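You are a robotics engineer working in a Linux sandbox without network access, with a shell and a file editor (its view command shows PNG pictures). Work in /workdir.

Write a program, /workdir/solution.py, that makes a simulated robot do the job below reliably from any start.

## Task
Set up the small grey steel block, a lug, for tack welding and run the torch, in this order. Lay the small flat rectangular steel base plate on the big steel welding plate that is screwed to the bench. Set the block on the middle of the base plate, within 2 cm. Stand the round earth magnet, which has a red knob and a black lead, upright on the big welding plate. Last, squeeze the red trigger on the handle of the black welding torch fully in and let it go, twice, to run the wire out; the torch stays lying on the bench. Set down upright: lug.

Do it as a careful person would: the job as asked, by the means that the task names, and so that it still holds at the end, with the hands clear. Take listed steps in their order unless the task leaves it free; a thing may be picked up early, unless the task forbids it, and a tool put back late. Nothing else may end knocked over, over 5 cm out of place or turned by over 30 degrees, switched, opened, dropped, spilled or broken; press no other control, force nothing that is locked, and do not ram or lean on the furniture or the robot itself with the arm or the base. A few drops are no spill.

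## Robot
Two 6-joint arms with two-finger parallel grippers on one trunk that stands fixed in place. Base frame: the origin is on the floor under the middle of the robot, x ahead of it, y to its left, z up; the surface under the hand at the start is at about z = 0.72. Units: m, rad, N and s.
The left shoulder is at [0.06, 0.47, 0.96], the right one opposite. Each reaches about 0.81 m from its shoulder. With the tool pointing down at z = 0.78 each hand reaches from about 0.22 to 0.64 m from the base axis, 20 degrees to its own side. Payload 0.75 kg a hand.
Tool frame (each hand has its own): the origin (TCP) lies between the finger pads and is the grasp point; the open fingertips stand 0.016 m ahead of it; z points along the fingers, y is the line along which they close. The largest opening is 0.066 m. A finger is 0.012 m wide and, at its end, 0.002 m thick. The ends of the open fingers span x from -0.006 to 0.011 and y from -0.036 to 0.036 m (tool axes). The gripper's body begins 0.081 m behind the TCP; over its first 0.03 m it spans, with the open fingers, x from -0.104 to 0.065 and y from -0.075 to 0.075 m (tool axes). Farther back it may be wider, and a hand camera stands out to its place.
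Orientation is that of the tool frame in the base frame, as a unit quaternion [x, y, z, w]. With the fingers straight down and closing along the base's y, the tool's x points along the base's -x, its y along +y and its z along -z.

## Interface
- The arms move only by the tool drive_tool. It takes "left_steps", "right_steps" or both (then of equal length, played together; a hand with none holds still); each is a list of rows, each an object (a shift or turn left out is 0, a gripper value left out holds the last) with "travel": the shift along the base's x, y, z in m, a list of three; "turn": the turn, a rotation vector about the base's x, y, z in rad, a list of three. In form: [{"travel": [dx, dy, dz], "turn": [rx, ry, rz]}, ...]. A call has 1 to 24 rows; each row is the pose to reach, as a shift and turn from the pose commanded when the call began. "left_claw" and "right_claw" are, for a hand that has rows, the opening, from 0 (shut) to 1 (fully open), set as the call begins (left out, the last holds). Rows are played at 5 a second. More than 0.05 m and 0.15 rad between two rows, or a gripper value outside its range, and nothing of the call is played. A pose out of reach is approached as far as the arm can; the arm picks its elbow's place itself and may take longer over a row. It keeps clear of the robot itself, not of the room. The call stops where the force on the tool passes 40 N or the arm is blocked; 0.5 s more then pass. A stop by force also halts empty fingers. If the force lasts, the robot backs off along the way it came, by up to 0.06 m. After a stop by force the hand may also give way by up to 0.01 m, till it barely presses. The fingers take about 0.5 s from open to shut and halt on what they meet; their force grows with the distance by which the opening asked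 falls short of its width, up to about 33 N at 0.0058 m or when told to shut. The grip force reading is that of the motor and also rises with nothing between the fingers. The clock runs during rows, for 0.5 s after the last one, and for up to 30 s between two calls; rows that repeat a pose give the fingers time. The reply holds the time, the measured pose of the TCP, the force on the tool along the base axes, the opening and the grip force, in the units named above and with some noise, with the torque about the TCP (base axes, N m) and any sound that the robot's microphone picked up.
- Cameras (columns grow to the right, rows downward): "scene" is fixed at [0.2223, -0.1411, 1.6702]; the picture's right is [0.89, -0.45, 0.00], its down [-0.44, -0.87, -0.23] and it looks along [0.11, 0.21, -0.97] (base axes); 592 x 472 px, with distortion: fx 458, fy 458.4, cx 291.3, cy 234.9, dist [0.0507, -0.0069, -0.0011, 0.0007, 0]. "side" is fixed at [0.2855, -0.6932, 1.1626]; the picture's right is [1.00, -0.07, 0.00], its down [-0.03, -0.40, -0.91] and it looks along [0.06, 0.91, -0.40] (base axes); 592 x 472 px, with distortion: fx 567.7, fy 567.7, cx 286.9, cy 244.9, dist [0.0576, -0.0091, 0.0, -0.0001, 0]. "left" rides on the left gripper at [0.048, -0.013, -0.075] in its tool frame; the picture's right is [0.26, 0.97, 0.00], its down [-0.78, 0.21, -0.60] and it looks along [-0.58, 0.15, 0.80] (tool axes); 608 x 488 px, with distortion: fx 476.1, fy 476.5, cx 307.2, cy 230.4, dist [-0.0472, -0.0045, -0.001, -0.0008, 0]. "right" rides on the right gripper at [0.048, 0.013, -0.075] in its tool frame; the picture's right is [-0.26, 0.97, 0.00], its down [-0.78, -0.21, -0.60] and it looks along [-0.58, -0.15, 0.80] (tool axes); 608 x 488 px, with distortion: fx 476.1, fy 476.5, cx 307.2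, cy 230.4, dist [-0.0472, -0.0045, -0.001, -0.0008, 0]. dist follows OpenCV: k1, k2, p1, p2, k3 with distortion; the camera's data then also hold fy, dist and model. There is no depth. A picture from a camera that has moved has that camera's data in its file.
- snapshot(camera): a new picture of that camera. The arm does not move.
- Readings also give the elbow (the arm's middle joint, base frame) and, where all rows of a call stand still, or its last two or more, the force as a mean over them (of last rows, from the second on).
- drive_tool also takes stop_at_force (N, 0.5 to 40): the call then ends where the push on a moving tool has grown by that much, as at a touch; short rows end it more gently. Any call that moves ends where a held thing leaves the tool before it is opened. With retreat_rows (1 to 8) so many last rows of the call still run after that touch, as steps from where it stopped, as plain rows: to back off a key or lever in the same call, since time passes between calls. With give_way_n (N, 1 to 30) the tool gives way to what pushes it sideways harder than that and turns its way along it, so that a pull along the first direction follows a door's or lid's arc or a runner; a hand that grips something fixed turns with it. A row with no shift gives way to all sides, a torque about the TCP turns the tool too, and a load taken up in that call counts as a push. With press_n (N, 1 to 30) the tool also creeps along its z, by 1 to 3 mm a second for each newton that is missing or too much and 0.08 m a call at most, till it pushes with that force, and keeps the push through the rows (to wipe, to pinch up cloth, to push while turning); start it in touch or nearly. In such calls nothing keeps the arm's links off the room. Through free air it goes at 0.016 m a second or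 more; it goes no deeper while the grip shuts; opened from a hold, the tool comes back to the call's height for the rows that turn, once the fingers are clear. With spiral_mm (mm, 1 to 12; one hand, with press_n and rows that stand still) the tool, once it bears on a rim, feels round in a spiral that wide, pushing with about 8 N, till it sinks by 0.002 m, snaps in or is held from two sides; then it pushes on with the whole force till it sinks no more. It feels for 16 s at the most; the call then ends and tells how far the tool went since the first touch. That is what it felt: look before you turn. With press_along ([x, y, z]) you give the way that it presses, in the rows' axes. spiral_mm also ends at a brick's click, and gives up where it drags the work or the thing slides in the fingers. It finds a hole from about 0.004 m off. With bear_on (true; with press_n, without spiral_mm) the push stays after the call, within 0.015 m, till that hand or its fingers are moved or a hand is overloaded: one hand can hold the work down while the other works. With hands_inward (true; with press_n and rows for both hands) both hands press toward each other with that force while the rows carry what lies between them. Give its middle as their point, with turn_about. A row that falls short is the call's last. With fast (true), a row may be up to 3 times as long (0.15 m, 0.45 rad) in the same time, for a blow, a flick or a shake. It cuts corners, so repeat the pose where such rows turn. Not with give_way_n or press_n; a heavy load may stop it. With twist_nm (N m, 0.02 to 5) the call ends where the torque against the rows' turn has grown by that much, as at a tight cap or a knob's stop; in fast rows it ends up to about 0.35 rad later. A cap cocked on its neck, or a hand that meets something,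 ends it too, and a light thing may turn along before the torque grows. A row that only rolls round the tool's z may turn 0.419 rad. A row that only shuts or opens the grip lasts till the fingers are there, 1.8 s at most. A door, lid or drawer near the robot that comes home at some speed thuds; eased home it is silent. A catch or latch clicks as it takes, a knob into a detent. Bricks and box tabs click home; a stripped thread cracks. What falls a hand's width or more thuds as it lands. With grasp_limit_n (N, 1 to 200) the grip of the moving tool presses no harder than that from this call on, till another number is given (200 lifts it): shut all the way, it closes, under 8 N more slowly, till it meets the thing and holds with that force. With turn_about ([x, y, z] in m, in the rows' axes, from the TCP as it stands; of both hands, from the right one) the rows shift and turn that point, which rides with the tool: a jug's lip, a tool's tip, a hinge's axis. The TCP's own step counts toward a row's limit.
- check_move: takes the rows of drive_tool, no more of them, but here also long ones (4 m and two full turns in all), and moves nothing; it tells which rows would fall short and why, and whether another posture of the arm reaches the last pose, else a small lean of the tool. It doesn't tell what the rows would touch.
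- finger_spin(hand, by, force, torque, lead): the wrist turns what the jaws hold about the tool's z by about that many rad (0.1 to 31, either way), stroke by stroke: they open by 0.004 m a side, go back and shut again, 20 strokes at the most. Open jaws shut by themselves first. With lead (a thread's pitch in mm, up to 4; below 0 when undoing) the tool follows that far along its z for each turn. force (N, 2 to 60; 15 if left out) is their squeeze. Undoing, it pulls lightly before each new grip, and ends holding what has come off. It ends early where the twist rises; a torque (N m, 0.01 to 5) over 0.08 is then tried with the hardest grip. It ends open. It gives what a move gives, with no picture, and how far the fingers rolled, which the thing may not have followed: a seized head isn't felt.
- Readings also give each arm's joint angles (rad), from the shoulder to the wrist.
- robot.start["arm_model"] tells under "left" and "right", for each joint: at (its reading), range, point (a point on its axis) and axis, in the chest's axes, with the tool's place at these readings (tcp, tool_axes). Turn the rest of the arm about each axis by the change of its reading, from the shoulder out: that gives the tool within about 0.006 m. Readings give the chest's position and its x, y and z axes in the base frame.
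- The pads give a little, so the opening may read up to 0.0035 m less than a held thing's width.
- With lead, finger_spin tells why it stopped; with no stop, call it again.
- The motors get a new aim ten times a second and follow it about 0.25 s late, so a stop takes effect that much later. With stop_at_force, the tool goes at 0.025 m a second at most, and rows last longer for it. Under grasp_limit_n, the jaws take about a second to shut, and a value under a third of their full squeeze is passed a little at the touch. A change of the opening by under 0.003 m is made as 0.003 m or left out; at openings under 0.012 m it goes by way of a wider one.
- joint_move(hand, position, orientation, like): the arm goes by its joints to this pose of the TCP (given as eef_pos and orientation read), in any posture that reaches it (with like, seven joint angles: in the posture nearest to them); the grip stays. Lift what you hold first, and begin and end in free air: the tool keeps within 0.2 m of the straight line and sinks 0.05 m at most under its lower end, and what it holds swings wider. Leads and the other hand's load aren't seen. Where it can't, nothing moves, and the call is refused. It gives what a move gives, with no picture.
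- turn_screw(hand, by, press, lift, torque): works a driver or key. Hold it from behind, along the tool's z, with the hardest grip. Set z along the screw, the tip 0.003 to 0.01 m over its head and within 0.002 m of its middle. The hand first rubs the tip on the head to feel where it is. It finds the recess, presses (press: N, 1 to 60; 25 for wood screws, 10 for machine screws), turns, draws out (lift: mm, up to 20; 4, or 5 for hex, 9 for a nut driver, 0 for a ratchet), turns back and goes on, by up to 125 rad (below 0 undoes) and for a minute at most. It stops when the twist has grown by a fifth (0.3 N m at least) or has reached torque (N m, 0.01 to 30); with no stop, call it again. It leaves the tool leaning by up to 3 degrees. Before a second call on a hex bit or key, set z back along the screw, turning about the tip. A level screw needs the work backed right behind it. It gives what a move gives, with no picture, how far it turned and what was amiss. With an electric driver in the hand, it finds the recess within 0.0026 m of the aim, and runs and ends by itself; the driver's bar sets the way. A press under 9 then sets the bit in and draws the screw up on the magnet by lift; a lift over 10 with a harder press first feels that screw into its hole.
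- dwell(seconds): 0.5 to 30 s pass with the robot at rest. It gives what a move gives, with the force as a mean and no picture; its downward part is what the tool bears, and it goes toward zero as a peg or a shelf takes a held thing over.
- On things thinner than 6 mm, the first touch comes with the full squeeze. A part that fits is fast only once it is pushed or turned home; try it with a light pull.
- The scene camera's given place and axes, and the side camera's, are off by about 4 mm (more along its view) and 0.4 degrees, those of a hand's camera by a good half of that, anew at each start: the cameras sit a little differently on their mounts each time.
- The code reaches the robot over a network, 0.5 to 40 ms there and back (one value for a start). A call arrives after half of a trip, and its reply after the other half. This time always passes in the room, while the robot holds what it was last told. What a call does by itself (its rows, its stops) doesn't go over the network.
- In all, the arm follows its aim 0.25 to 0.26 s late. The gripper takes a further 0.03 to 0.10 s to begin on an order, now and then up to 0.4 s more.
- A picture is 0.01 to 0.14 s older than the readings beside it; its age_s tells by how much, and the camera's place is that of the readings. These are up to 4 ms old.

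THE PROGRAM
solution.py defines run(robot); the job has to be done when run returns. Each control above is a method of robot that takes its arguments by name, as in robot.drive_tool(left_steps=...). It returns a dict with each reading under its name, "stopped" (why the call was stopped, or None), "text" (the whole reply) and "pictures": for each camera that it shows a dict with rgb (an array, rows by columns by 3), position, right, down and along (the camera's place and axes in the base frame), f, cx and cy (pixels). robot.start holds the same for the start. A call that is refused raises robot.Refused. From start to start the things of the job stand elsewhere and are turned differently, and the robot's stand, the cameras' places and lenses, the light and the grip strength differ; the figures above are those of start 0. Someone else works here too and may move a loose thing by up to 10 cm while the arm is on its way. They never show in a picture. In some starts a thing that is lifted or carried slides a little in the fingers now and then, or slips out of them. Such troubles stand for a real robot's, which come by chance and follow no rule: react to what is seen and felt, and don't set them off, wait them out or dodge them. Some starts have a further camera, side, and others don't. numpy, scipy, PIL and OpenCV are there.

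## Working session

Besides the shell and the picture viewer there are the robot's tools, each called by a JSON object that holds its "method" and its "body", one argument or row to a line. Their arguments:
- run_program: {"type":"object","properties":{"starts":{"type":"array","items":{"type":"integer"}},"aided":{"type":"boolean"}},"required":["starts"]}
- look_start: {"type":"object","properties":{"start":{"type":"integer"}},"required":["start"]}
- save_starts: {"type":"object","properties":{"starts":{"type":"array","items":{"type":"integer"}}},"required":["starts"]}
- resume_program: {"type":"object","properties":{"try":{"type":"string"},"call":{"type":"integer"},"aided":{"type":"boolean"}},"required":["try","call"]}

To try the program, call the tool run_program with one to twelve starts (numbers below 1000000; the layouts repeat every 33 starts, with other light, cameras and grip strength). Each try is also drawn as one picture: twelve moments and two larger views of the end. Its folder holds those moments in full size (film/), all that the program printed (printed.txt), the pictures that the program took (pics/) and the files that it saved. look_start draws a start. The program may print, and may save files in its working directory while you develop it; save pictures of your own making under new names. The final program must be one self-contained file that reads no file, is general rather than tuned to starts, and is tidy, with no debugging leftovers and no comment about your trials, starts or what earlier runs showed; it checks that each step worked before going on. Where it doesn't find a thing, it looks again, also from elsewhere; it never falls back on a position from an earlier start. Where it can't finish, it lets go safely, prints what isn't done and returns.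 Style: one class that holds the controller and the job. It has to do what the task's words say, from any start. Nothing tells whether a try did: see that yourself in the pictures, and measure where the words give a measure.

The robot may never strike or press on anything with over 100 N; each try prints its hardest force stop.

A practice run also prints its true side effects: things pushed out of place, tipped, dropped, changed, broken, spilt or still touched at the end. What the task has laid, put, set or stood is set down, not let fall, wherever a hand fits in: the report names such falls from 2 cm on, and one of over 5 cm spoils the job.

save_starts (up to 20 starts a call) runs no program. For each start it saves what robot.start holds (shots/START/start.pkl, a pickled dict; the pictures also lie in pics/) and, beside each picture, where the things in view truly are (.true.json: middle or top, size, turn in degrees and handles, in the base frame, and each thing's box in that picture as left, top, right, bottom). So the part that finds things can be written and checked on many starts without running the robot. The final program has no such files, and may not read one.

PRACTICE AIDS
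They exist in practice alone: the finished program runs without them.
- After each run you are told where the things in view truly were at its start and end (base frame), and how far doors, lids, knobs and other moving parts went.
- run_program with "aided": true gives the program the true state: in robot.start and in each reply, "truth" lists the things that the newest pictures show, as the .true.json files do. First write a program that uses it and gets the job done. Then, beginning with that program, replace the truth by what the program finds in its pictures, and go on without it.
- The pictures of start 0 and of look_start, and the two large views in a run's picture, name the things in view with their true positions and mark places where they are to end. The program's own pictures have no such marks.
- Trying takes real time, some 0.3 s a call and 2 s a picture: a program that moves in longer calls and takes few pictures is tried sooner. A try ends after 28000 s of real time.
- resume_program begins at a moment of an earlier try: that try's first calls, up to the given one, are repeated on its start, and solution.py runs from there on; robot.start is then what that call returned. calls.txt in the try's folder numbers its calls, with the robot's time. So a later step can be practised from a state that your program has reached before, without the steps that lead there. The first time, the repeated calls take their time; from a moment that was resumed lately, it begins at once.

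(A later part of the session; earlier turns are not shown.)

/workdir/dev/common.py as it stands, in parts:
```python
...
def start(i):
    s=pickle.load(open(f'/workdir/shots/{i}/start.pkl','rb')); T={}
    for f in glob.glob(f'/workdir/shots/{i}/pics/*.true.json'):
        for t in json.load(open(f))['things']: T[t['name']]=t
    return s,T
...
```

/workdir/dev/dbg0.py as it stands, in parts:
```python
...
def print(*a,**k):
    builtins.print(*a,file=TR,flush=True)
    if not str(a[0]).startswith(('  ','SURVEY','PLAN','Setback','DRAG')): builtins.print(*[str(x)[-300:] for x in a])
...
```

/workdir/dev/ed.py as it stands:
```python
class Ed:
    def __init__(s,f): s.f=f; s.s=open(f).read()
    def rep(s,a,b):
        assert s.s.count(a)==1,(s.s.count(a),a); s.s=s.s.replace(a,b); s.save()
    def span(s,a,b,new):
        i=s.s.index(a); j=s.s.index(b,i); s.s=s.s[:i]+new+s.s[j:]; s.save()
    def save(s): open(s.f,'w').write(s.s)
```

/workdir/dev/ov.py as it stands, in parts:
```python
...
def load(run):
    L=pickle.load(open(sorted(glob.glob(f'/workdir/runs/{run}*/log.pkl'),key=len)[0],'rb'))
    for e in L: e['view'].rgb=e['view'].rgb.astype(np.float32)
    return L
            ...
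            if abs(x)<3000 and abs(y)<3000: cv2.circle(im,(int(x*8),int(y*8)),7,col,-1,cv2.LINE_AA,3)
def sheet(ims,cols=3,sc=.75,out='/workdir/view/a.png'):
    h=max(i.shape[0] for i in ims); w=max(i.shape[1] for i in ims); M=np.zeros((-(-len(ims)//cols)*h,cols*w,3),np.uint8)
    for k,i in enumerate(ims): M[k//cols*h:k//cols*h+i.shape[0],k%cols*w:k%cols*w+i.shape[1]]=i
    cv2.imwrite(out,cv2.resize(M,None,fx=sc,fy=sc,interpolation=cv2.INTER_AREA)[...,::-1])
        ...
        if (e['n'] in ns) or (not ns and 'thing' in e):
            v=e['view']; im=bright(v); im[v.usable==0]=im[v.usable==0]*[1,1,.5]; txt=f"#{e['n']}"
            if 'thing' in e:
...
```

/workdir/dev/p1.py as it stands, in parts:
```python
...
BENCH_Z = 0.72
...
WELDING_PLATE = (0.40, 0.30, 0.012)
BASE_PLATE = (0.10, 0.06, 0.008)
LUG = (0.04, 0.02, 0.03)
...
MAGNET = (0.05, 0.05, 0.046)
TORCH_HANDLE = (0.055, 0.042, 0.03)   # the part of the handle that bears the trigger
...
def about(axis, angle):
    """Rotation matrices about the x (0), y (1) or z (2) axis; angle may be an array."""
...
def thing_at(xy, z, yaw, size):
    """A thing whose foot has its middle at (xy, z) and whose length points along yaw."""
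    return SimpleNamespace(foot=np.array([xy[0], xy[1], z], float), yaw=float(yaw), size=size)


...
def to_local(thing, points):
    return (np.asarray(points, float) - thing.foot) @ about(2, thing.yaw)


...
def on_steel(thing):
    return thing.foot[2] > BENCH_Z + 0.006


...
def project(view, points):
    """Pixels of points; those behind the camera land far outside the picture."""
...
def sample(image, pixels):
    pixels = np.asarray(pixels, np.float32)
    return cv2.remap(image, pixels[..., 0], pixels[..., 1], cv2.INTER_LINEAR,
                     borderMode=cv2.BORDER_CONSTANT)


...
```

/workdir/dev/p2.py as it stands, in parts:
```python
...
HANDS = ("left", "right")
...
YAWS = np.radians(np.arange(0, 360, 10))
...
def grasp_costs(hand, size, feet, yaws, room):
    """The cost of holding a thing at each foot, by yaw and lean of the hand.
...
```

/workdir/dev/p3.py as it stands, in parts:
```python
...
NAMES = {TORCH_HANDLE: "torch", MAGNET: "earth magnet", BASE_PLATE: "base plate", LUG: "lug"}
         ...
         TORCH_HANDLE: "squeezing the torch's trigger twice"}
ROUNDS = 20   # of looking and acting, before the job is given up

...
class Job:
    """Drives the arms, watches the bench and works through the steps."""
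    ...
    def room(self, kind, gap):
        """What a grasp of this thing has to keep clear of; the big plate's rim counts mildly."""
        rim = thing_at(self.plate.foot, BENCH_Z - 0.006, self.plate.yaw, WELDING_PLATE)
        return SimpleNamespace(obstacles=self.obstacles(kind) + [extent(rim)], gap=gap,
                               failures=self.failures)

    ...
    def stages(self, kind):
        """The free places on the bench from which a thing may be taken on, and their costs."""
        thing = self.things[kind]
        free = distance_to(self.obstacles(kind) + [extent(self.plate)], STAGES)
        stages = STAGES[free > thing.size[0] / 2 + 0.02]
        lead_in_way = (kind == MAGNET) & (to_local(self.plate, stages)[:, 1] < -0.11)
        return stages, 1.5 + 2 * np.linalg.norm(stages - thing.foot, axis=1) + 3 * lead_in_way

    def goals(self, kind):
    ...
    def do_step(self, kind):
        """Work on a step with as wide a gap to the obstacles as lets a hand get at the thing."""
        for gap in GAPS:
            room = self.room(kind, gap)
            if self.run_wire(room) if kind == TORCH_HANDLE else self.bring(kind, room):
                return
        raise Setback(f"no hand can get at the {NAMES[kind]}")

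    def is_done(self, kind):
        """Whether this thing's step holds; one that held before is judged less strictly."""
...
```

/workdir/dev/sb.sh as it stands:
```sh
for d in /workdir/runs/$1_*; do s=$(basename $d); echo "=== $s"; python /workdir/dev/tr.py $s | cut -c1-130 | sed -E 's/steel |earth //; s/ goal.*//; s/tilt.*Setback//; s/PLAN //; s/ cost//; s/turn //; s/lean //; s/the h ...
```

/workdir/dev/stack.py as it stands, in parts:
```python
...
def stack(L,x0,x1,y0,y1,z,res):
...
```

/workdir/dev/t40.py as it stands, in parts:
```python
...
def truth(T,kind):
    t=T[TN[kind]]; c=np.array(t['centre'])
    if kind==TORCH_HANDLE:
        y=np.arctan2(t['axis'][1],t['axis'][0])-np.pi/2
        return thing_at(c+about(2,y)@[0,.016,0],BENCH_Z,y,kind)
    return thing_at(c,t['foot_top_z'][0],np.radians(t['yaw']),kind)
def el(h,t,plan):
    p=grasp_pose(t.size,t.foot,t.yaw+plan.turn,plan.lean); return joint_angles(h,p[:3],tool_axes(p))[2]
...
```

{"method": "run_program", "body": {
  "starts": [52,53,14,0,8,12,2,15]
}}

```text
start 52: the program ran to its end; ended at 176 s after 55 calls; force stops 1, the hardest at 40 N; side effects: none; picture: runs/024_start52/film.png
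truly, at the start (base frame, m): steel base plate middle [0.238, -0.025, 0.724], turned 30.0 degrees; welding plate top [0.55, 0.19, 0.732], turned -90.0 degrees; steel lug middle [0.269, 0.082, 0.735], turned -100.0 degrees; steel base plate top top [0.238, -0.025, 0.728], turned 30.0 degrees; earth magnet middle [0.536, -0.07, 0.743], turned -149.0 degrees; torch trigger middle [0.444, -0.257, 0.735], slid to -0.0 (shut 0.0, open 0.005); welding torch middle [0.435, -0.236, 0.735], turned -90.0 degrees; earth lead middle [0.527, -0.3, 0.751]; drive wheel middle [0.65, -0.215, 0.85], turned to 0.0 degrees (shut 0.0, open 360.0); bench grinder start button middle [0.572, -0.299, 0.765], slid to -0.0 (shut 0.0, open 0.005); bench grinder stop button middle [0.572, -0.343, 0.765], slid to -0.0 (shut 0.0, open 0.005)
truly, at the end (base frame, m): steel base plate middle [0.238, -0.025, 0.724], turned 30.0 degrees; welding plate top [0.55, 0.19, 0.732], turned -90.0 degrees; steel lug middle [0.269, 0.082, 0.735], turned -100.0 degrees; steel base plate top top [0.238, -0.025, 0.728], turned 30.0 degrees; earth magnet middle [0.452, 0.053, 0.755], turned -118.0 degrees; torch trigger middle [0.44, -0.256, 0.735], slid to -0.0 (shut 0.0, open 0.005)
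truly, parts that move: torch trigger slides from 0 (shut) to 5 (open) mm: -0 at the start, -0 to 5 on the way, -0 at the end; drive wheel turns from 0 (shut) to 360 (open) degrees: 0 at the start, 0 to 0 on the way, 0 at the end; bench grinder start button slides from 0 (shut) to 5 (open) mm: -0 at the start, -0 to -0 on the way, -0 at the end; bench grinder stop button slides from 0 (shut) to 5 (open) mm: -0 at the start, -0 to -0 on the way, -0 at the end; welder power switch turns from 0 (shut) to 90 (open) degrees: 90 at the start, 90 to 90 on the way, 90 at the end; current dial turns from -60 (shut) to 60 (open) degrees: 0 at the start, 0 to 0 on the way, 0 at the end; trigger mode switch turns from 0 (shut) to 90 (open) degrees: 0 at the start, 0 to 0 on the way, 0 at the end
The job is done.
real 204 calls 55 clock 175.8

start 53: the program ran to its end; ended at 360 s after 101 calls; force stops 1, the hardest at 40 N; side effects: none; picture: runs/024_start53/film.png
truly, at the start (base frame, m): steel base plate middle [0.28, 0.037, 0.724], turned 33.0 degrees; welding plate top [0.65, 0.24, 0.732], turned -90.0 degrees; steel lug middle [0.266, 0.302, 0.735], turned -46.0 degrees; steel base plate top top [0.28, 0.037, 0.728], turned 33.0 degrees; earth magnet middle [0.64, -0.105, 0.743], turned 175.0 degrees; torch trigger middle [0.544, -0.207, 0.735], slid to -0.0 (shut 0.0, open 0.005); welding torch middle [0.535, -0.186, 0.735], turned -90.0 degrees; earth lead middle [0.583, -0.306, 0.749]; bench grinder start button middle [0.672, -0.249, 0.765], slid to -0.0 (shut 0.0, open 0.005); drive wheel middle [0.75, -0.165, 0.85], turned to 0.0 degrees (shut 0.0, open 360.0); bench grinder stop button middle [0.672, -0.293, 0.765], slid to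 -0.0 (shut 0.0, open 0.005)
truly, at the end (base frame, m): steel base plate middle [0.28, 0.037, 0.724], turned 33.0 degrees; welding plate top [0.65, 0.24, 0.732], turned -90.0 degrees; steel lug middle [0.266, 0.302, 0.735], turned -46.0 degrees; steel base plate top top [0.28, 0.037, 0.728], turned 33.0 degrees; earth magnet middle [0.562, 0.204, 0.755], turned -121.0 degrees; torch trigger middle [0.535, -0.207, 0.735], slid to -0.0 (shut 0.0, open 0.005)
truly, parts that move: torch trigger slides from 0 (shut) to 5 (open) mm: -0 at the start, -0 to 5 on the way, -0 at the end; bench grinder start button slides from 0 (shut) to 5 (open) mm: -0 at the start, -0 to -0 on the way, -0 at the end; drive wheel turns from 0 (shut) to 360 (open) degrees: 0 at the start, 0 to 0 on the way, 0 at the end; bench grinder stop button slides from 0 (shut) to 5 (open) mm: -0 at the start, -0 to -0 on the way, -0 at the end; welder power switch turns from 0 (shut) to 90 (open) degrees: 90 at the start, 90 to 90 on the way, 90 at the end
The job is done.
real 356 calls 101 clock 360.3

start 14: the program ran to its end; ended at 289 s after 89 calls; force stops 0; side effects: none; picture: runs/024_start14/film.png
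truly, at the start (base frame, m): steel base plate middle [0.269, -0.064, 0.724], turned 62.0 degrees; welding plate top [0.6, 0.29, 0.732], turned -90.0 degrees; steel lug middle [0.346, 0.179, 0.735], turned -171.0 degrees; steel base plate top top [0.269, -0.064, 0.728], turned 62.0 degrees; earth magnet middle [0.6, -0.049, 0.743], turned -21.0 degrees; torch trigger middle [0.494, -0.156, 0.735], slid to -0.0 (shut 0.0, open 0.005); welding torch middle [0.485, -0.136, 0.735], turned -90.0 degrees; pliers middle [0.602, 0.527, 0.728], turned 5.0 degrees; bench grinder start button middle [0.622, -0.199, 0.765], slid to -0.0 (shut 0.0, open 0.005); earth lead middle [0.603, -0.232, 0.738]; wire brush middle [0.585, 0.615, 0.74], turned 0.0 degrees; bench grinder stop button middle [0.622, -0.243, 0.765], slid to -0.0 (shut 0.0, open 0.005); drive wheel middle [0.7, -0.115, 0.85], turned to 0.0 degrees (shut 0.0, open 360.0)
truly, at the end (base frame, m): steel base plate middle [0.269, -0.064, 0.724], turned 62.0 degrees; welding plate top [0.6, 0.29, 0.732], turned -90.0 degrees; steel lug middle [0.346, 0.179, 0.735], turned -171.0 degrees; steel base plate top top [0.269, -0.064, 0.728], turned 62.0 degrees; earth magnet middle [0.515, 0.168, 0.755], turned 47.0 degrees; torch trigger middle [0.383, -0.162, 0.735], slid to -0.0 (shut 0.0, open 0.005)
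truly, parts that move: torch trigger slides from 0 (shut) to 5 (open) mm: -0 at the start, -0 to 5.1 on the way, -0 at the end; bench grinder start button slides from 0 (shut) to 5 (open) mm: -0 at the start, -0 to -0 on the way, -0 at the end; bench grinder stop button slides from 0 (shut) to 5 (open) mm: -0 at the start, -0 to -0 on the way, -0 at the end; drive wheel turns from 0 (shut) to 360 (open) degrees: 0 at the start, 0 to 0 on the way, 0 at the end; welder power switch turns from 0 (shut) to 90 (open) degrees: 90 at the start, 90 to 90 on the way, 90 at the end
The job is done.
real 353 calls 89 clock 288.8

start 0: the program ran to its end; ended at 219 s after 63 calls; force stops 1, the hardest at 40 N; side effects: none; picture: runs/024_start0/film.png
truly, at the start (base frame, m): steel base plate middle [0.292, 0.04, 0.724], turned 98.0 degrees; welding plate top [0.55, 0.24, 0.732], turned -90.0 degrees; steel lug middle [0.308, 0.267, 0.735], turned 147.0 degrees; steel base plate top top [0.292, 0.04, 0.728], turned 98.0 degrees; earth magnet middle [0.577, -0.094, 0.743], turned 29.0 degrees; torch trigger middle [0.444, -0.207, 0.735], slid to -0.0 (shut 0.0, open 0.005); welding torch middle [0.435, -0.186, 0.735], turned -90.0 degrees; drive wheel middle [0.65, -0.165, 0.85], turned to 0.0 degrees (shut 0.0, open 360.0); bench grinder start button middle [0.572, -0.249, 0.765], slid to -0.0 (shut 0.0, open 0.005); pliers middle [0.552, 0.477, 0.728], turned 5.0 degrees; earth lead middle [0.565, -0.267, 0.736]; bench grinder stop button middle [0.572, -0.293, 0.765], slid to -0.0 (shut 0.0, open 0.005); wire brush middle [0.535, 0.565, 0.74], turned 0.0 degrees
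truly, at the end (base frame, m): steel base plate middle [0.292, 0.04, 0.724], turned 98.0 degrees; welding plate top [0.55, 0.24, 0.732], turned -90.0 degrees; steel lug middle [0.308, 0.267, 0.735], turned 147.0 degrees; steel base plate top top [0.292, 0.04, 0.728], turned 98.0 degrees; earth magnet middle [0.47, 0.12, 0.755], turned 85.0 degrees; torch trigger middle [0.44, -0.206, 0.735], slid to -0.0 (shut 0.0, open 0.005)
truly, parts that move: torch trigger slides from 0 (shut) to 5 (open) mm: -0 at the start, -0 to 5.1 on the way, -0 at the end; drive wheel turns from 0 (shut) to 360 (open) degrees: 0 at the start, 0 to 0 on the way, 0 at the end; bench grinder start button slides from 0 (shut) to 5 (open) mm: -0 at the start, -0 to -0 on the way, -0 at the end; bench grinder stop button slides from 0 (shut) to 5 (open) mm: -0 at the start, -0 to -0 on the way, -0 at the end
The job is done.
real 244 calls 63 clock 218.7

start 8: the program ran to its end; ended at 230 s after 68 calls; force stops 0; side effects: none; picture: runs/024_start8/film.png
truly, at the start (base frame, m): steel base plate middle [0.255, -0.128, 0.724], turned 137.0 degrees; welding plate top [0.55, 0.19, 0.732], turned -90.0 degrees; steel lug middle [0.294, 0.232, 0.735], turned 99.0 degrees; steel base plate top top [0.255, -0.128, 0.728], turned 137.0 degrees; earth magnet middle [0.575, -0.146, 0.743], turned -119.0 degrees; torch trigger middle [0.444, -0.257, 0.735], slid to -0.0 (shut 0.0, open 0.005); welding torch middle [0.435, -0.236, 0.735], turned -90.0 degrees; drive wheel middle [0.65, -0.215, 0.85], turned to 0.0 degrees (shut 0.0, open 360.0); bench grinder start button middle [0.572, -0.299, 0.765], slid to -0.0 (shut 0.0, open 0.005); bench grinder stop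 button middle [0.572, -0.343, 0.765], slid to -0.0 (shut 0.0, open 0.005); earth lead middle [0.51, -0.408, 0.743]
truly, at the end (base frame, m): steel base plate middle [0.255, -0.128, 0.724], turned 137.0 degrees; welding plate top [0.55, 0.19, 0.732], turned -90.0 degrees; steel lug middle [0.294, 0.232, 0.735], turned 99.0 degrees; steel base plate top top [0.255, -0.128, 0.728], turned 137.0 degrees; earth magnet middle [0.465, 0.064, 0.755], turned -70.0 degrees; torch trigger middle [0.44, -0.256, 0.735], slid to -0.0 (shut 0.0, open 0.005)
truly, parts that move: torch trigger slides from 0 (shut) to 5 (open) mm: -0 at the start, -0 to 5.1 on the way, -0 at the end; drive wheel turns from 0 (shut) to 360 (open) degrees: 0 at the start, 0 to 0 on the way, 0 at the end; bench grinder start button slides from 0 (shut) to 5 (open) mm: -0 at the start, -0 to -0 on the way, -0 at the end; bench grinder stop button slides from 0 (shut) to 5 (open) mm: -0 at the start, -0 to -0 on the way, -0 at the end
The job is done.
real 234 calls 68 clock 230.1

start 12: the program ran to its end; ended at 158 s after 52 calls; force stops 0; side effects: none; picture: runs/024_start12/film.png
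truly, at the start (base frame, m): steel base plate middle [0.417, -0.311, 0.724], turned 9.0 degrees; welding plate top [0.7, -0.361, 0.732], turned -135.0 degrees; steel lug middle [0.417, -0.1, 0.735], turned 157.0 degrees; steel base plate top top [0.417, -0.311, 0.728], turned 9.0 degrees; earth magnet middle [0.483, -0.552, 0.743], turned 61.0 degrees; torch trigger middle [0.309, -0.601, 0.735], slid to -0.0 (shut 0.0, open 0.005); welding torch middle [0.318, -0.581, 0.735], turned -135.0 degrees; earth lead middle [0.326, -0.675, 0.753]; drive wheel middle [0.484, -0.718, 0.85], turned to 0.0 degrees (shut 0.0, open 360.0); bench grinder start button middle [0.37, -0.722, 0.765], slid to -0.0 (shut 0.0, open 0.005)
truly, at the end (base frame, m): steel base plate middle [0.417, -0.311, 0.724], turned 9.0 degrees; welding plate top [0.7, -0.361, 0.732], turned -135.0 degrees; steel lug middle [0.417, -0.1, 0.735], turned 157.0 degrees; steel base plate top top [0.417, -0.311, 0.728], turned 9.0 degrees; earth magnet middle [0.552, -0.39, 0.755], turned 63.0 degrees; torch trigger middle [0.309, -0.6, 0.735], slid to -0.0 (shut 0.0, open 0.005)
truly, parts that move: torch trigger slides from 0 (shut) to 5 (open) mm: -0 at the start, -0 to 5.1 on the way, -0 at the end; drive wheel turns from 0 (shut) to 360 (open) degrees: 0 at the start, 0 to 0 on the way, 0 at the end; bench grinder start button slides from 0 (shut) to 5 (open) mm: -0 at the start, -0 to -0 on the way, -0 at the end; bench grinder stop button slides from 0 (shut) to 5 (open) mm: -0 at the start, -0 to -0 on the way, -0 at the end; welder power switch turns from 0 (shut) to 90 (open) degrees: 90 at the start, 90 to 90 on the way, 90 at the end; current dial turns from -60 (shut) to 60 (open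) degrees: 0 at the start, 0 to 0 on the way, 0 at the end; trigger mode switch turns from 0 (shut) to 90 (open) degrees: 0 at the start, 0 to 0 on the way, 0 at the end
The job is done.
real 153 calls 52 clock 157.7

start 2: the program ran to its end; ended at 333 s after 95 calls; force stops 0; side effects: none; picture: runs/024_start2/film.png
truly, at the start (base frame, m): steel base plate middle [0.274, 0.011, 0.724], turned 63.0 degrees; welding plate top [0.65, 0.24, 0.732], turned -90.0 degrees; steel lug middle [0.475, 0.136, 0.735], turned -140.0 degrees; steel base plate top top [0.274, 0.011, 0.728], turned 63.0 degrees; earth magnet middle [0.639, -0.097, 0.743], turned -10.0 degrees; torch trigger middle [0.544, -0.206, 0.735], slid to -0.0 (shut 0.0, open 0.005); welding torch middle [0.535, -0.186, 0.735], turned -90.0 degrees; bench grinder start button middle [0.672, -0.249, 0.765], slid to -0.0 (shut 0.0, open 0.005); drive wheel middle [0.75, -0.165, 0.85], turned to 0.0 degrees (shut 0.0, open 360.0); earth lead middle [0.648, -0.276, 0.731]; bench grinder stop button middle [0.672, -0.293, 0.765], slid to -0.0 (shut 0.0, open 0.005)
truly, at the end (base frame, m): steel base plate middle [0.274, 0.011, 0.724], turned 63.0 degrees; welding plate top [0.65, 0.24, 0.732], turned -90.0 degrees; steel lug middle [0.475, 0.136, 0.735], turned -140.0 degrees; steel base plate top top [0.274, 0.011, 0.728], turned 63.0 degrees; earth magnet middle [0.55, 0.175, 0.755], turned -42.0 degrees; torch trigger middle [0.527, -0.208, 0.735], slid to -0.0 (shut 0.0, open 0.005)
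truly, parts that move: torch trigger slides from 0 (shut) to 5 (open) mm: -0 at the start, -0 to 5 on the way, -0 at the end; bench grinder start button slides from 0 (shut) to 5 (open) mm: -0 at the start, -0 to -0 on the way, -0 at the end; drive wheel turns from 0 (shut) to 360 (open) degrees: 0 at the start, 0 to 0 on the way, 0 at the end; bench grinder stop button slides from 0 (shut) to 5 (open) mm: -0 at the start, -0 to -0 on the way, -0 at the end; welder power switch turns from 0 (shut) to 90 (open) degrees: 90 at the start, 90 to 90 on the way, 90 at the end; current dial turns from -60 (shut) to 60 (open) degrees: 0 at the start, 0 to 0 on the way, 0 at the end
The job is done.
real 356 calls 95 clock 332.9

start 15: the program ran to its end; ended at 254 s after 81 calls; force stops 0; side effects: none; picture: runs/024_start15/film.png
truly, at the start (base frame, m): steel base plate middle [0.262, 0.166, 0.724], turned 80.0 degrees; welding plate top [0.55, 0.29, 0.732], turned -90.0 degrees; steel lug middle [0.353, 0.365, 0.735], turned -87.0 degrees; steel base plate top top [0.262, 0.166, 0.728], turned 80.0 degrees; earth magnet middle [0.558, -0.035, 0.743], turned 30.0 degrees; torch trigger middle [0.444, -0.156, 0.735], slid to -0.0 (shut 0.0, open 0.005); welding torch middle [0.435, -0.136, 0.735], turned -90.0 degrees; pliers middle [0.552, 0.527, 0.728], turned 5.0 degrees; bench grinder start button middle [0.572, -0.199, 0.765], slid to -0.0 (shut 0.0, open 0.005); earth lead middle [0.554, -0.214, 0.733]; drive wheel middle [0.65, -0.115, 0.85], turned to 0.0 degrees (shut 0.0, open 360.0); bench grinder stop button middle [0.572, -0.243, 0.765], slid to -0.0 (shut 0.0, open 0.005); wire brush middle [0.535, 0.615, 0.74], turned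 0.0 degrees
truly, at the end (base frame, m): steel base plate middle [0.262, 0.166, 0.724], turned 80.0 degrees; welding plate top [0.55, 0.29, 0.732], turned -90.0 degrees; steel lug middle [0.353, 0.365, 0.735], turned -87.0 degrees; steel base plate top top [0.262, 0.166, 0.728], turned 80.0 degrees; earth magnet middle [0.451, 0.171, 0.755], turned 59.0 degrees; torch trigger middle [0.44, -0.156, 0.735], slid to -0.0 (shut 0.0, open 0.005)
truly, parts that move: torch trigger slides from 0 (shut) to 5 (open) mm: -0 at the start, -0 to 5 on the way, -0 at the end; bench grinder start button slides from 0 (shut) to 5 (open) mm: -0 at the start, -0 to -0 on the way, -0 at the end; drive wheel turns from 0 (shut) to 360 (open) degrees: 0 at the start, 0 to 0 on the way, 0 at the end; bench grinder stop button slides from 0 (shut) to 5 (open) mm: -0 at the start, -0 to -0 on the way, -0 at the end; welder power switch turns from 0 (shut) to 90 (open) degrees: 90 at the start, 90 to 90 on the way, 90 at the end; current dial turns from -60 (shut) to 60 (open) degrees: 0 at the start, 0 to 0 on the way, 0 at the end; trigger mode switch turns from 0 (shut) to 90 (open) degrees: 0 at the start, 0 to 0 on the way, 0 at the end
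The job is done.
real 268 calls 81 clock 253.6
```

```bash
cd /workdir/dev; bash sb.sh 024; python tr.py 024_start14 1 62 s | grep -v -E "SURVEY.*(base plate|lug)"; cat > sc.py <<'EOF'
"""python sc.py RUN [cx cy half]: all scene views of a run, from above"""
import ov,sys
from ov import *
L=load(sys.argv[1]); c=[float(x) for x in sys.argv[2:5]] or [0.47,-0.03,0.27]
a=np.linspace(c[2],-c[2],330); g=np.stack([*np.meshgrid(a,a,indexing='ij'),np.zeros((len(a),)*2)],-1)+[c[0],c[1],.74]
ims=[]
for e in L:
    if e['cam']=='scene':
        im=sample(e['view'].rgb.astype(np.float32),project(e['view'],g)); im=(255*np.clip(im/np.percentile(im,97),0,1)**.8).astype(np.uint8).copy(); cv2.putText(im,f"#{e['n']}",(3,18),0,.6,(255,255,0),2); ims.append(im)
ims=ims[-10:]; n=min(5,len(ims)); ims+=[ims[0]*0]*(-len(ims)%n)
cv2.imwrite('/workdir/view/a.png',np.vstack([np.hstack(ims[i:i+n]) for i in range(0,len(ims),n)])[...,::-1])
EOF
python sc.py 024_start14
```

```text
=== 024_start0
magnet right 10.3 350 50; 
    32 r 461,115,783 40,50 d6,-3,14 F10,17,-2 e0.74 w31 T !! row 9 the force on the t
=== 024_start12
magnet right 0.0 100 0; 
=== 024_start14
magnet right 10.6 10 50; magnet left 0.3 70 -20; 
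=== 024_start15
magnet left 5.9 300 50; slide left [-38.6 46. 0. 0. 0. ]; magnet left 2.2 340 40; 
=== 024_start2
magnet right 10.1 10 50; magnet left 0.7 310 20; 
=== 024_start52
magnet right 3.3 10 40; 
=== 024_start53
magnet right 11.3 10 50; magnet left 0.7 330 20; 
=== 024_start8
magnet right 6.4 340 50; 
1 l 0,210,970 -103,0 d1,2,5 F-1,-12,-1 e1.95 w66
2 r 0,-210,970 103,0 d0,1,4 F-2,11,-0 e1.93 w66
SURVEY #3 torch trigger (510,-150,720) 274.1 1.03/-0.83 (575,-45,720) 94.1
SURVEY #3 earth magnet (593,-41,720) 0.0 0.95/0.00 []
PLAN earth magnet right cost 10.6 turn 10 lean 50 goal (370,40,720) 10.0
7 r 511,-56,842 10,29 d-3,-5,-18 F-7,-8,3 e1.00 w66
#8 sight (593,-41,720) 0.0 -> (597,-54,720) 0.0 share 0.93 tilt [-0.1 0.3 -0. ] rise 5.6
10 r 574,-59,812 10,50 d-0,2,2 F-1,1,5 e1.02 w66
12 r 588,-56,781 10,50 d0,-3,-1 F-1,-3,5 e0.93 w66
#13 sight (597,-54,720) 0.0 -> (601,-55,720) -0.0 share 0.91 tilt [-0.5 0.1 -0. ] rise 1.4
15 r 599,-56,768 10,50 d-4,-0,-5 F-14,-15,7 e0.86 w66
16 r 599,-56,768 10,50 d2,1,3 F-4,-4,2 e0.84 w66
#17 sight (601,-55,720) -0.0 -> (600,-54,720) -0.0 share 0.89 tilt [-0.3 -0.1 -0. ] rise 1.6
18 r 600,-55,763 10,50 d0,-2,-0 F-0,1,5 e0.84 w66
#19 fingers 0.0 w 36.7 grip 32.9 at (600,-56,761) 10.1 50.3
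21 r 601,-57,790 10,50 d0,-4,-15 F10,10,-6 e0.86 w37 T
25 r 551,-66,792 10,50 d0,2,5 F10,9,-6 e1.13 w37
28 r 370,40,793 20,50 d6,-1,9 F10,15,-15 e1.27 w37
29 r 370,40,789 20,50 d-1,-0,4 F1,-4,4 e1.27 w37
30 r 370,40,771 20,50 d-2,2,1 F-4,-16,6 e1.25 w37 T
31 r 370,40,766 20,50 d-3,2,-0 F-4,-19,6 e1.25 w37 T
32 r 370,40,761 20,50 d-2,4,3 F3,2,2 e1.24 w37 T
33 r 370,40,756 20,50 d0,6,8 F2,4,6 e1.23 w37 T
34 r 370,40,758 20,50 d-0,5,6 F6,4,-4 e1.23 w37 T
#35 fingers 1.0 w 66.1 grip 0.0 at (368,45,762) 20.3 50.3
36 r 368,45,823 20,50 d-3,6,-1 F2,3,-8 e1.24 w66
38 r 0,-210,970 103,0 d4,5,18 F-2,13,2 e1.90 w66
SURVEY #39 torch trigger (400,-154,720) 287.4 0.93/-0.83 (358,60,720) 4.6
SURVEY #39 earth magnet (365,43,720) 0.0 0.86/0.00 []
PLAN earth magnet left cost 0.3 turn 70 lean -20 goal (507,166,732) 30.0
41 l 369,53,875 70,-20 d-2,1,-12 F3,-4,6 e1.23 w66
#42 sight (365,43,720) 0.0 -> (370,30,720) 0.0 share 1.00 tilt [ 0.1 -0. -0. ] rise -3.1
44 l 372,35,819 70,-20 d-2,3,1 F3,-3,5 e1.21 w66
46 l 372,35,781 70,-20 d-0,-1,-3 F4,-3,5 e1.20 w66
#47 sight (370,30,720) 0.0 -> (370,35,720) -0.0 share 0.96 tilt [ 0.6 0.2 -0. ] rise -2.7
49 l 372,40,765 70,-20 d-1,3,-2 F-5,4,4 e1.24 w66
#50 sight (370,35,720) -0.0 -> (371,36,720) -0.0 share 0.99 tilt [0.8 0.2 0. ] rise -2.9
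51 l 373,41,759 70,-20 d4,-3,2 F-2,1,5 e1.19 w66
52 l 373,41,759 70,-20 d-2,3,-3 F7,-7,0 e1.24 w66
53 l 373,41,759 70,-20 d0,-2,2 F11,-12,-5 e1.21 w66
#54 fingers 0.0 w 37.4 grip 33.1 at (373,40,761) 69.9 -20.0
56 l 373,40,790 70,-20 d2,-0,-4 F1,-2,-12 e1.21 w37 T
57 l 373,40,804 70,-20 d-2,2,0 F5,-6,-2 e1.23 w37
60 l 506,171,801 100,-20 d-4,-8,2 F17,-12,-10 e1.23 w37
61 l 506,171,797 100,-20 d-0,1,-1 F3,-7,2 e1.25 w37
62 l 506,171,779 100,-20 d0,1,1 F-11,3,2 e1.25 w37 T
```

View /workdir/view/a.png

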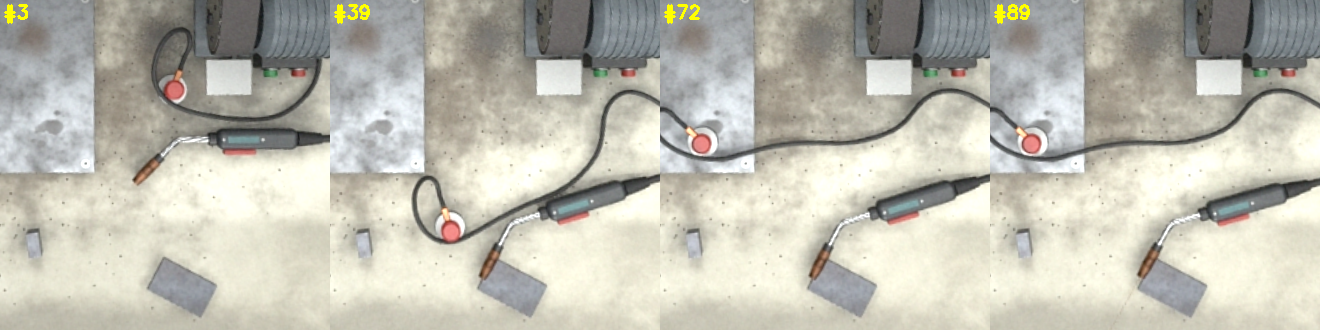

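```bash
cd /workdir/dev; cat t40.py | head -50
```

```text
"""offline: survey + plans on saved starts, with a fake robot"""
import sys,time
from multiprocessing import Pool
from common import start,STARTS
exec(''.join(open(f).read() for f in ('p1.py','p1b.py','p2.py','p3.py')))
cv2.setNumThreads(1)
TN={TORCH_HANDLE:'torch trigger',MAGNET:'earth magnet',BASE_PLATE:'steel base plate',LUG:'steel lug'}
def truth(T,kind):
    t=T[TN[kind]]; c=np.array(t['centre'])
    if kind==TORCH_HANDLE:
        y=np.arctan2(t['axis'][1],t['axis'][0])-np.pi/2
        return thing_at(c+about(2,y)@[0,.016,0],BENCH_Z,y,kind)
    return thing_at(c,t['foot_top_z'][0],np.radians(t['yaw']),kind)
def el(h,t,plan):
    p=grasp_pose(t.size,t.foot,t.yaw+plan.turn,plan.lean); return joint_angles(h,p[:3],tool_axes(p))[2]
def one(i):
    s,T=start(i); J=Job(SimpleNamespace(start=s)); v=make_view(s['pictures']['scene']); t0=time.time()
    hide(v,corners(*PLATFORM),2)
    for h in HANDS:
        p=np.array(s[h+'_eef_pos']); e=np.array(s[h+'_elbow']); ax=Rotation.from_quat(s[h+'_orientation']).as_matrix(); w=p-ax[:,2]*.2
        cube=corners((-1,1),(-1,1),(-1,1))
        for a,b,r in ((SHOULDER[h],e,.035),(e,w,.03),(w,p-ax[:,2]*.12,.035)): hide(v,np.vstack([a+cube*r,b+cube*r]),1)
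        hide(v,p+corners((-.12,.07),(-.03,.03),(-.14,-.07))@ax.T,1); hide(v,p+corners((-.025,.025),(-.075,.075),(-.11,-.03))@ax.T,1); hide(v,p+corners((-.01,.01),(-.04,.04),(-.03,.016))@ax.T,1)
    J.plate=None; out=f'{i:3d} '
    if J.plate is None:
        y=np.radians(T['welding plate']['yaw']); J.plate=thing_at(np.array(T['welding plate']['top'])+about(2,y)@[.01,.01,0],BENCH_Z,y,WELDING_PLATE)
    for k in NAMES:
        continue
        out+=f'{np.linalg.norm(J.things[k].foot-t.foot)*1000:3.0f}' if k in J.things else '  -'
    out+=f' {time.time()-t0:.0f}s'
    for k in NAMES: J.things[k]=truth(T,k)
    def tr(kind,plan):
        nonlocal out
        th=J.things[kind]; a=grasp_pose(th.size,th.foot,th.yaw+plan.turn,plan.lean); b=grasp_pose(plan.goal.size,plan.goal.foot,plan.goal.yaw+plan.turn,plan.last_lean)
        ld=np.c_[(to_base(th,top_face(th.size)*[1,1,0])-a[:3])@tool_axes(a),np.zeros(4)]; ob=higher_than(max(th.foot[2],plan.goal.foot[2]),J.obstacles(kind)); r=best_route(plan.hand,a,b,ob,ld)
        P=path_through(plan.hand,[a,*r],.01); bad=np.isinf(awkwardness(plan.hand,P,ob)).sum()
        out+=f' | {NAMES[kind][:3]} {plan.hand[0]} u{(r[0]-a)[2]*1000:.0f} b{np.linalg.norm((r[0]-a)[:2])*100:.0f} d{(r[1]-b)[2]*1000:.0f}'+' BAD'*bool(bad); J.things[kind]=plan.goal; return
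        out+=f' | {NAMES[kind][:3]} {plan.hand[0]} {plan.cost:.1f} {np.degrees(plan.lean):.0f} e{el(plan.hand,J.things[kind],plan):.2f},{el(plan.hand,plan.goal,plan):.2f}'+('' if on_steel(plan.goal) else '*'); J.things[kind]=plan.goal
    def dr(stages,onward,room):
        nonlocal out
        out+=' | drag'; th=J.things[BASE_PLATE]; turn=round(th.yaw/YAWS[1])%36
        th.foot=stages[(np.minimum(onward[:,turn],20)+30*np.linalg.norm(stages-th.foot,axis=1)).argmin()].copy(); return True
    J.transfer=tr; J.drag=dr
    for k in (BASE_PLATE,LUG,MAGNET):
        for _ in range(3):
            if J.is_done(k): break
            try: J.do_step(k)
            except Setback as e: out+=f' | {e}'; break
    def ap(hand,t,turn,lean,shift):
        nonlocal out
```

```bash
cd /workdir/dev; cat > e11.py <<'EOF'
from ed import Ed
e=Ed('p3.py')
e.rep('''        lead_in_way = (kind == MAGNET) & (to_local(self.plate, stages)[:, 1] < -0.11)
        return stages, 1.5 + 2 * np.linalg.norm(stages - thing.foot, axis=1) + 3 * lead_in_way
''','''        costs = 1.5 + 2 * np.linalg.norm(stages - thing.foot, axis=1)
        if kind == MAGNET:   # on this side of the torch, its lead would sweep the torch along
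            beyond = -to_local(self.things[TORCH_HANDLE], stages)[:, 1]
            costs += SWEEP * np.maximum(beyond, 0)
        return stages, costs
''')
e.rep("ROUNDS = 20","SWEEP = 60\nROUNDS = 20")
EOF
python e11.py; cat > t44.py <<'EOF'
"""offline: magnet plans per layout"""
from t40 import *
import t40
if len(sys.argv)>1: t40.SWEEP=float(sys.argv[1])
def one(i):
    s,T=start(i); J=Job(SimpleNamespace(start=s)); y=np.radians(T['welding plate']['yaw']); J.plate=thing_at(np.array(T['welding plate']['top'])+about(2,y)@[.01,.01,0],BENCH_Z,y,WELDING_PLATE)
    for k in NAMES: J.things[k]=truth(T,k)
    out=f'{i:2d}'
    def tr(kind,plan):
        nonlocal out
        if kind==MAGNET:
            out+=f' | {plan.hand[0]} {plan.cost:.1f} L{np.degrees(plan.lean):.0f} e{el(plan.hand,J.things[kind],plan):.2f},{el(plan.hand,plan.goal,plan):.2f}'+('' if on_steel(plan.goal) else f' *{-to_local(J.things[TORCH_HANDLE],plan.goal.foot)[1]*100:.0f}')
        J.things[kind]=plan.goal
    def dr(stages,onward,room):
        th=J.things[BASE_PLATE]; turn=round(th.yaw/YAWS[1])%36
        th.foot=stages[(np.minimum(onward[:,turn],20)+30*np.linalg.norm(stages-th.foot,axis=1)).argmin()].copy(); return True
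    J.transfer=tr; J.drag=dr
    for k in (BASE_PLATE,LUG,MAGNET):
        for _ in range(4):
            if J.is_done(k): break
            try: J.do_step(k)
            except Setback as e: out+=f' | {e}'; break
    return out
if __name__=='__main__':
    with Pool(8) as p: print('\n'.join(p.map(one,range(33))))
EOF
nproc; time python t44.py 60
```

```text
2
 0 | r 10.0 L50 e0.86,0.77
 1 | l 4.0 L50 e0.94,1.56
 2 | r 14.8 L50 e0.83,1.02 *10 | l 1.0 L-30 e1.15,1.17
 3 | l 2.7 L50 e1.03,1.50
 4 | r 7.0 L50 e0.94,0.82
 5 | l 2.2 L40 e1.00,1.47
 6 | l 6.1 L50 e0.74,1.56
 7 | r 4.0 L50 e1.10,1.02
 8 | r 5.0 L50 e1.01,1.02
 9 | r 6.0 L50 e1.05,0.82
10 | l 5.2 L50 e0.80,1.52
11 | r 7.0 L50 e0.94,0.82
12 | r 0.5 L-20 e1.71,1.16
13 | l 3.6 L50 e0.93,1.56
14 | r 15.3 L50 e0.79,1.08 *11 | l 0.2 L10 e1.24,1.21
15 | l 6.3 L50 e0.73,1.50
16 | r 12.5 L40 e0.98,0.99 *10 | l 1.0 L-30 e1.15,1.17
17 | r 6.0 L50 e1.41,0.77
18 | r 6.2 L50 e1.12,0.82
19 | r 3.3 L40 e1.11,0.93
20 | r 14.4 L50 e0.90,1.02 *10 | l 1.0 L-30 e1.15,1.17
21 | l 2.2 L40 e1.01,1.47
22 | r 5.4 L50 e0.95,1.02
23 | r 5.9 L50 e1.11,0.82
24 | l 5.8 L50 e0.77,1.52
25 | r 7.3 L50 e0.90,0.82
26 | r 6.6 L50 e1.01,0.82
27 | r 6.2 L50 e1.02,0.82
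28 | r 0.2 L-10 e1.80,1.19
29 | l 4.7 L50 e0.83,1.41
30 | r 6.6 L50 e0.98,0.82
31 | r 11.5 L40 e0.95,1.09 *11 | l 0.4 L20 e1.24,1.23
32 | r 6.1 L50 e1.04,0.82
real	1m27.133s
user	2m37.283s
sys	0m10.078s
```

```bash
cd /workdir/dev; sed -i 's/p.map(one,range(33))/p.map(one,list(map(int,sys.argv[2:])) or range(33))/; s/with Pool(8)/with Pool(2)/' t44.py; sed -i "s/\*100:.0f}')/*100:.0f} {plan.goal.foot[:2].round(2)}')/" t44.py; python t44.py 150 2 14 16 20 31;  python t44.py 400 2 14 16 20 31; grep -h PLAN ../runs/024_start{2,53}/trace.txt
```

```text
 2 | r 23.8 L50 e0.83,1.02 *10 [0.46 0.04] | l 1.0 L-30 e1.15,1.17
14 | r 17.4 L50 e0.79,0.76 *-7 [0.58 0.01] | l 5.0 L50 e0.82,1.41
16 | r 21.5 L40 e0.98,0.99 *10 [0.46 0.04] | l 1.0 L-30 e1.15,1.17
20 | r 23.4 L50 e0.90,1.02 *10 [0.46 0.04] | l 1.0 L-30 e1.15,1.17
31 | r 14.7 L50 e1.16,0.86 *-7 [ 0.58 -0.02] | l 7.1 L50 e0.69,1.37
 2 | r 48.8 L50 e0.83,1.02 *10 [0.46 0.04] | l 1.0 L-30 e1.15,1.17
14 | r 17.4 L50 e0.79,0.76 *-7 [0.58 0.01] | l 5.0 L50 e0.82,1.41
16 | r 46.5 L40 e0.98,0.99 *10 [0.46 0.04] | l 1.0 L-30 e1.15,1.17
20 | r 48.4 L50 e0.90,1.02 *10 [0.46 0.04] | l 1.0 L-30 e1.15,1.17
31 | r 14.7 L50 e1.16,0.86 *-7 [ 0.58 -0.02] | l 7.1 L50 e0.69,1.37
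PLAN earth magnet right cost 10.1 turn 10 lean 50 goal (370.0,10.0,720) 10.0
PLAN earth magnet left cost 0.7 turn 310 lean 20 goal (549.7,202.6,732) 0.0
PLAN earth magnet right cost 11.3 turn 10 lean 50 goal (400.0,10.0,720) 10.0
PLAN earth magnet left cost 0.7 turn 330 lean 20 goal (564.8,203.5,732) 0.0
```

```bash
cd /workdir/dev; cat > t45.py <<'EOF'
"""offline: how far the magnet may lie farther out (x) before no hand can get at it"""
from t40 import *
import t40
res={}
for top in (50,60,70):
    t40.LEANS=np.radians(np.arange(-30,top+1,10)); out=[]
    for i in range(33):
        s,T=start(i); J=Job(SimpleNamespace(start=s)); y=np.radians(T['welding plate']['yaw']); J.plate=thing_at(np.array(T['welding plate']['top'])+about(2,y)@[.01,.01,0],BENCH_Z,y,WELDING_PLATE)
        for k in NAMES: J.things[k]=truth(T,k)
        t=J.things[MAGNET]; feet=t.foot+np.outer(np.arange(0,.1,.005),about(2,y)[:,1])
        ok=np.isfinite([grasp_costs(h,MAGNET,feet,YAWS,J.room(MAGNET,-.006)).min((1,2)) for h in HANDS]).any(0)
        out.append(5*int(np.r_[ok,False].argmin()))
    print(top,out)
print([tuple((to_local(thing_at(start(i)[1]['welding plate']['top'],0,np.radians(start(i)[1]['welding plate']['yaw']),None),start(i)[1]['earth magnet']['centre'])[:2]*1000).round().astype(int).tolist()) for i in range(33)])
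print([tuple(np.round(start(i)[1]['welding plate']['top'][:2],2).tolist()) for i in range(33)])
EOF
python t45.py
```

```text
50 [25, 50, 25, 75, 55, 95, 25, 55, 35, 80, 45, 55, 100, 50, 25, 25, 60, 75, 55, 100, 30, 90, 40, 45, 45, 50, 65, 50, 100, 25, 65, 65, 85]
60 [30, 55, 30, 80, 60, 100, 30, 55, 50, 80, 50, 60, 100, 50, 35, 40, 60, 80, 80, 100, 35, 95, 45, 60, 50, 55, 65, 70, 100, 30, 70, 65, 90]
70 [30, 55, 30, 80, 60, 100, 30, 65, 50, 85, 50, 60, 100, 50, 35, 40, 60, 80, 80, 100, 35, 95, 55, 65, 50, 55, 65, 70, 100, 30, 70, 65, 90]
[(334, 27), (247, -2), (337, -11), (242, 17), (247, -9), (254, -10), (252, 28), (327, 16), (336, 25), (286, -15), (256, 12), (239, -15), (288, -18), (235, 3), (339, 0), (325, 8), (385, -26), (347, -24), (290, -9), (260, -14), (345, -10), (244, 0), (327, 28), (319, 0), (260, 17), (252, -2), (279, 3), (293, -2), (298, 18), (270, -13), (268, -4), (340, -19), (272, -19)]
[(0.55, 0.24), (0.55, 0.24), (0.65, 0.24), (0.55, 0.29), (0.6, 0.19), (0.55, 0.29), (0.55, 0.24), (0.55, 0.19), (0.55, 0.19), (0.6, 0.19), (0.55, 0.24), (0.6, 0.19), (0.7, -0.36), (0.55, 0.24), (0.6, 0.29), (0.55, 0.29), (0.65, 0.24), (0.55, 0.24), (0.6, 0.19), (0.55, 0.19), (0.65, 0.24), (0.55, 0.29), (0.55, 0.19), (0.6, 0.19), (0.55, 0.24), (0.6, 0.19), (0.6, 0.19), (0.6, 0.19), (0.63, -0.22), (0.6, 0.29), (0.6, 0.19), (0.6, 0.24), (0.6, 0.19)]
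```

```bash
cd /workdir/dev; sed -i 's/^SWEEP = 60$//; s/SWEEP \* np/50 * np/' p3.py; python - <<'EOF'
s=open('/workdir/dev/p3.py').read().replace('twice"}\n\nROUNDS','twice"}\nROUNDS'); open('/workdir/dev/p3.py','w').write(s)
EOF
python tr.py 022_start14 5 66 | cut -c1-110 | grep -v "0,-\?210,970"; grep -m3 "sight" ../runs/022_start14/trace.txt | sed 's/.*share/share/'; for r in ../runs/02[12]_*; do echo -n "$(basename $r) "; grep "fingers 0.0" $r/trace.txt | awk '{w=$5; z=$9; sub(/.*,/,"",z); sub(/\)/,"",z); if (w>50||w<3) printf "%s@%s ",w,z}'; echo; done
```

```text
9 l 263,-62,824 60,-10 d-1,4,-15 F2,-5,5 e0.86 w66
#10 sight (264,-59,720) 60.0 -> (261,-71,720) 63.8 share 0.97 tilt [ 1. -0. 0.] rise 1.7
12 l 266,-62,764 64,-10 d-1,1,-0 F1,-4,5 e0.89 w66
#13 sight (261,-71,720) 63.8 -> (263,-68,720) 64.0 share 0.95 tilt [ 2.8 0. -0. ] rise -0.3
15 l 268,-60,752 64,-10 d-2,1,-4 F-2,5,1 e0.90 w66
16 l 268,-60,752 64,-10 d1,-2,5 F-2,3,-8 e0.88 w66
17 l 268,-60,752 64,-10 d0,2,-2 F0,2,5 e0.90 w66
19 l 266,-62,733 64,-10 d2,-7,14 F-5,12,13 e0.84 w66 T
#20 fingers 0.0 w 0.0 grip 24.6 at (263,-69,745) 63.6 -10.9
Setback: the fingers shut to 0.0 m.
#21 fingers 1.0 w 65.8 grip 0.1 at (266,-69,744) 63.5 -10.9
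23 l 272,-59,804 64,-11 d-0,-3,3 F-4,8,-2 e0.87 w66
31 l 337,209,841 280,-10 d-3,3,-5 F-9,9,3 e1.64 w66
#32 sight (341,184,720) 15.0 -> (342,168,720) 11.2 share 1.00 tilt [-0.4 0.2 0. ] rise 3.3
PLAN steel base plate right cost 2.2 turn 0 lean 0 goal (280,-20,720) 70.0
34 r 268,-89,821 60,0 d-1,-5,-4 F1,4,6 e1.54 w66
#35 sight (278,-70,720) 60.0 -> (285,-79,720) 58.6 share 0.98 tilt [ 0.3 -0.8 -0. ] rise 3.3
36 r 288,-76,764 59,0 d-2,-2,-2 F-8,-12,6 e1.45 w66
#37 sight (285,-79,720) 58.6 -> (286,-78,720) 58.4 share 0.99 tilt [ 1.1 -0.9 -0. ] rise 1.8
38 r 288,-75,752 58,0 d0,0,-1 F-8,-14,5 e1.43 w66
39 r 288,-75,733 58,0 d1,0,5 F-8,-13,15 e1.43 w66 T
#40 fingers 0.0 w 59.5 grip 32.2 at (288,-72,738) 58.8 0.3
41 r 289,-73,768 59,0 d-0,-2,-8 F-1,-2,-14 e1.42 w60
42 r 281,-16,766 70,0 d4,1,12 F0,3,1 e1.19 w0
!! row 24 the held thing lef
43 r 286,-15,780 69,2 d-1,-3,-3 F7,14,-3 e1.19 w0 T
#44 fingers 1.0 w 66.1 grip 0.0 at (284,-18,776) 69.2 1.1
46 r 284,-20,837 69,1 d1,2,-2 F3,9,-5 e1.16 w66
51 l 325,203,841 310,-10 d-0,-0,-7 F-9,8,1 e1.61 w66
#52 sight (341,184,720) 15.0 -> (342,168,720) 11.5 share 1.00 tilt [-1.3 0.5 -0. ] rise 3.1
PLAN steel base plate left cost 0.5 turn 0 lean -10 goal (536,366,732) 70.0
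55 l 285,-19,824 68,-10 d-3,3,-9 F0,1,5 e1.07 w66
#56 sight (286,-16,720) 67.5 -> (283,-30,720) 68.0 share 0.91 tilt [0. 0.9 0. ] rise 2.0
58 l 287,-20,764 68,-10 d-0,2,1 F-3,3,5 e1.11 w66
#59 sight (283,-30,720) 68.0 -> (286,-25,720) 68.8 share 0.91 tilt [2.1 0.4 0. ] rise 0.6
60 l 290,-17,752 69,-10 d-0,0,1 F1,-4,5 e1.11 w66
62 l 289,-20,733 69,-10 d4,-7,14 F7,-14,15 e1.06 w66 T
#63 fingers 0.0 w 0.0 grip 25.4 at (288,-27,746) 69.0 -11.2
Setback: the fingers shut to 0.0 m.
#64 fingers 1.0 w 65.8 grip 0.0 at (292,-22,739) 69.3 -10.7
66 l 297,-12,798 69,-11 d1,-2,-0 F4,-6,2 e1.10 w66
share 0.97 tilt [ 1. -0.  0.] rise 1.7 mount 0.96
share 0.95 tilt [ 2.8  0.  -0. ] rise -0.3 mount 1.00
share 1.00 tilt [-0.4  0.2  0. ] rise 3.3 mount 1.00
021_start10 59.7@739.3 
021_start14 59.5@738.5 59.5@738.4 
021_start15 59.8@737.9 
021_start18 59.7@738.3 59.7@738.0 
021_start28 59.7@739.1 
021_start4 59.6@737.9 59.6@738.0 
021_start5 59.7@737.9 
021_start9 59.7@738.0 
022_start14 0.0@745.7 59.5@738.1 0.0@746.3 0.0@746.8 59.8@738.2 
022_start52 59.6@738.5 59.6@738.8 
022_start53 59.7@739.1 
022_start55 59.5@737.8 59.7@737.7 
022_start56 59.8@737.9 59.5@738.5 
022_start57 59.7@737.1 
022_start58 59.8@740.7 
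022_start59 59.6@738.9 59.6@738.6 
```

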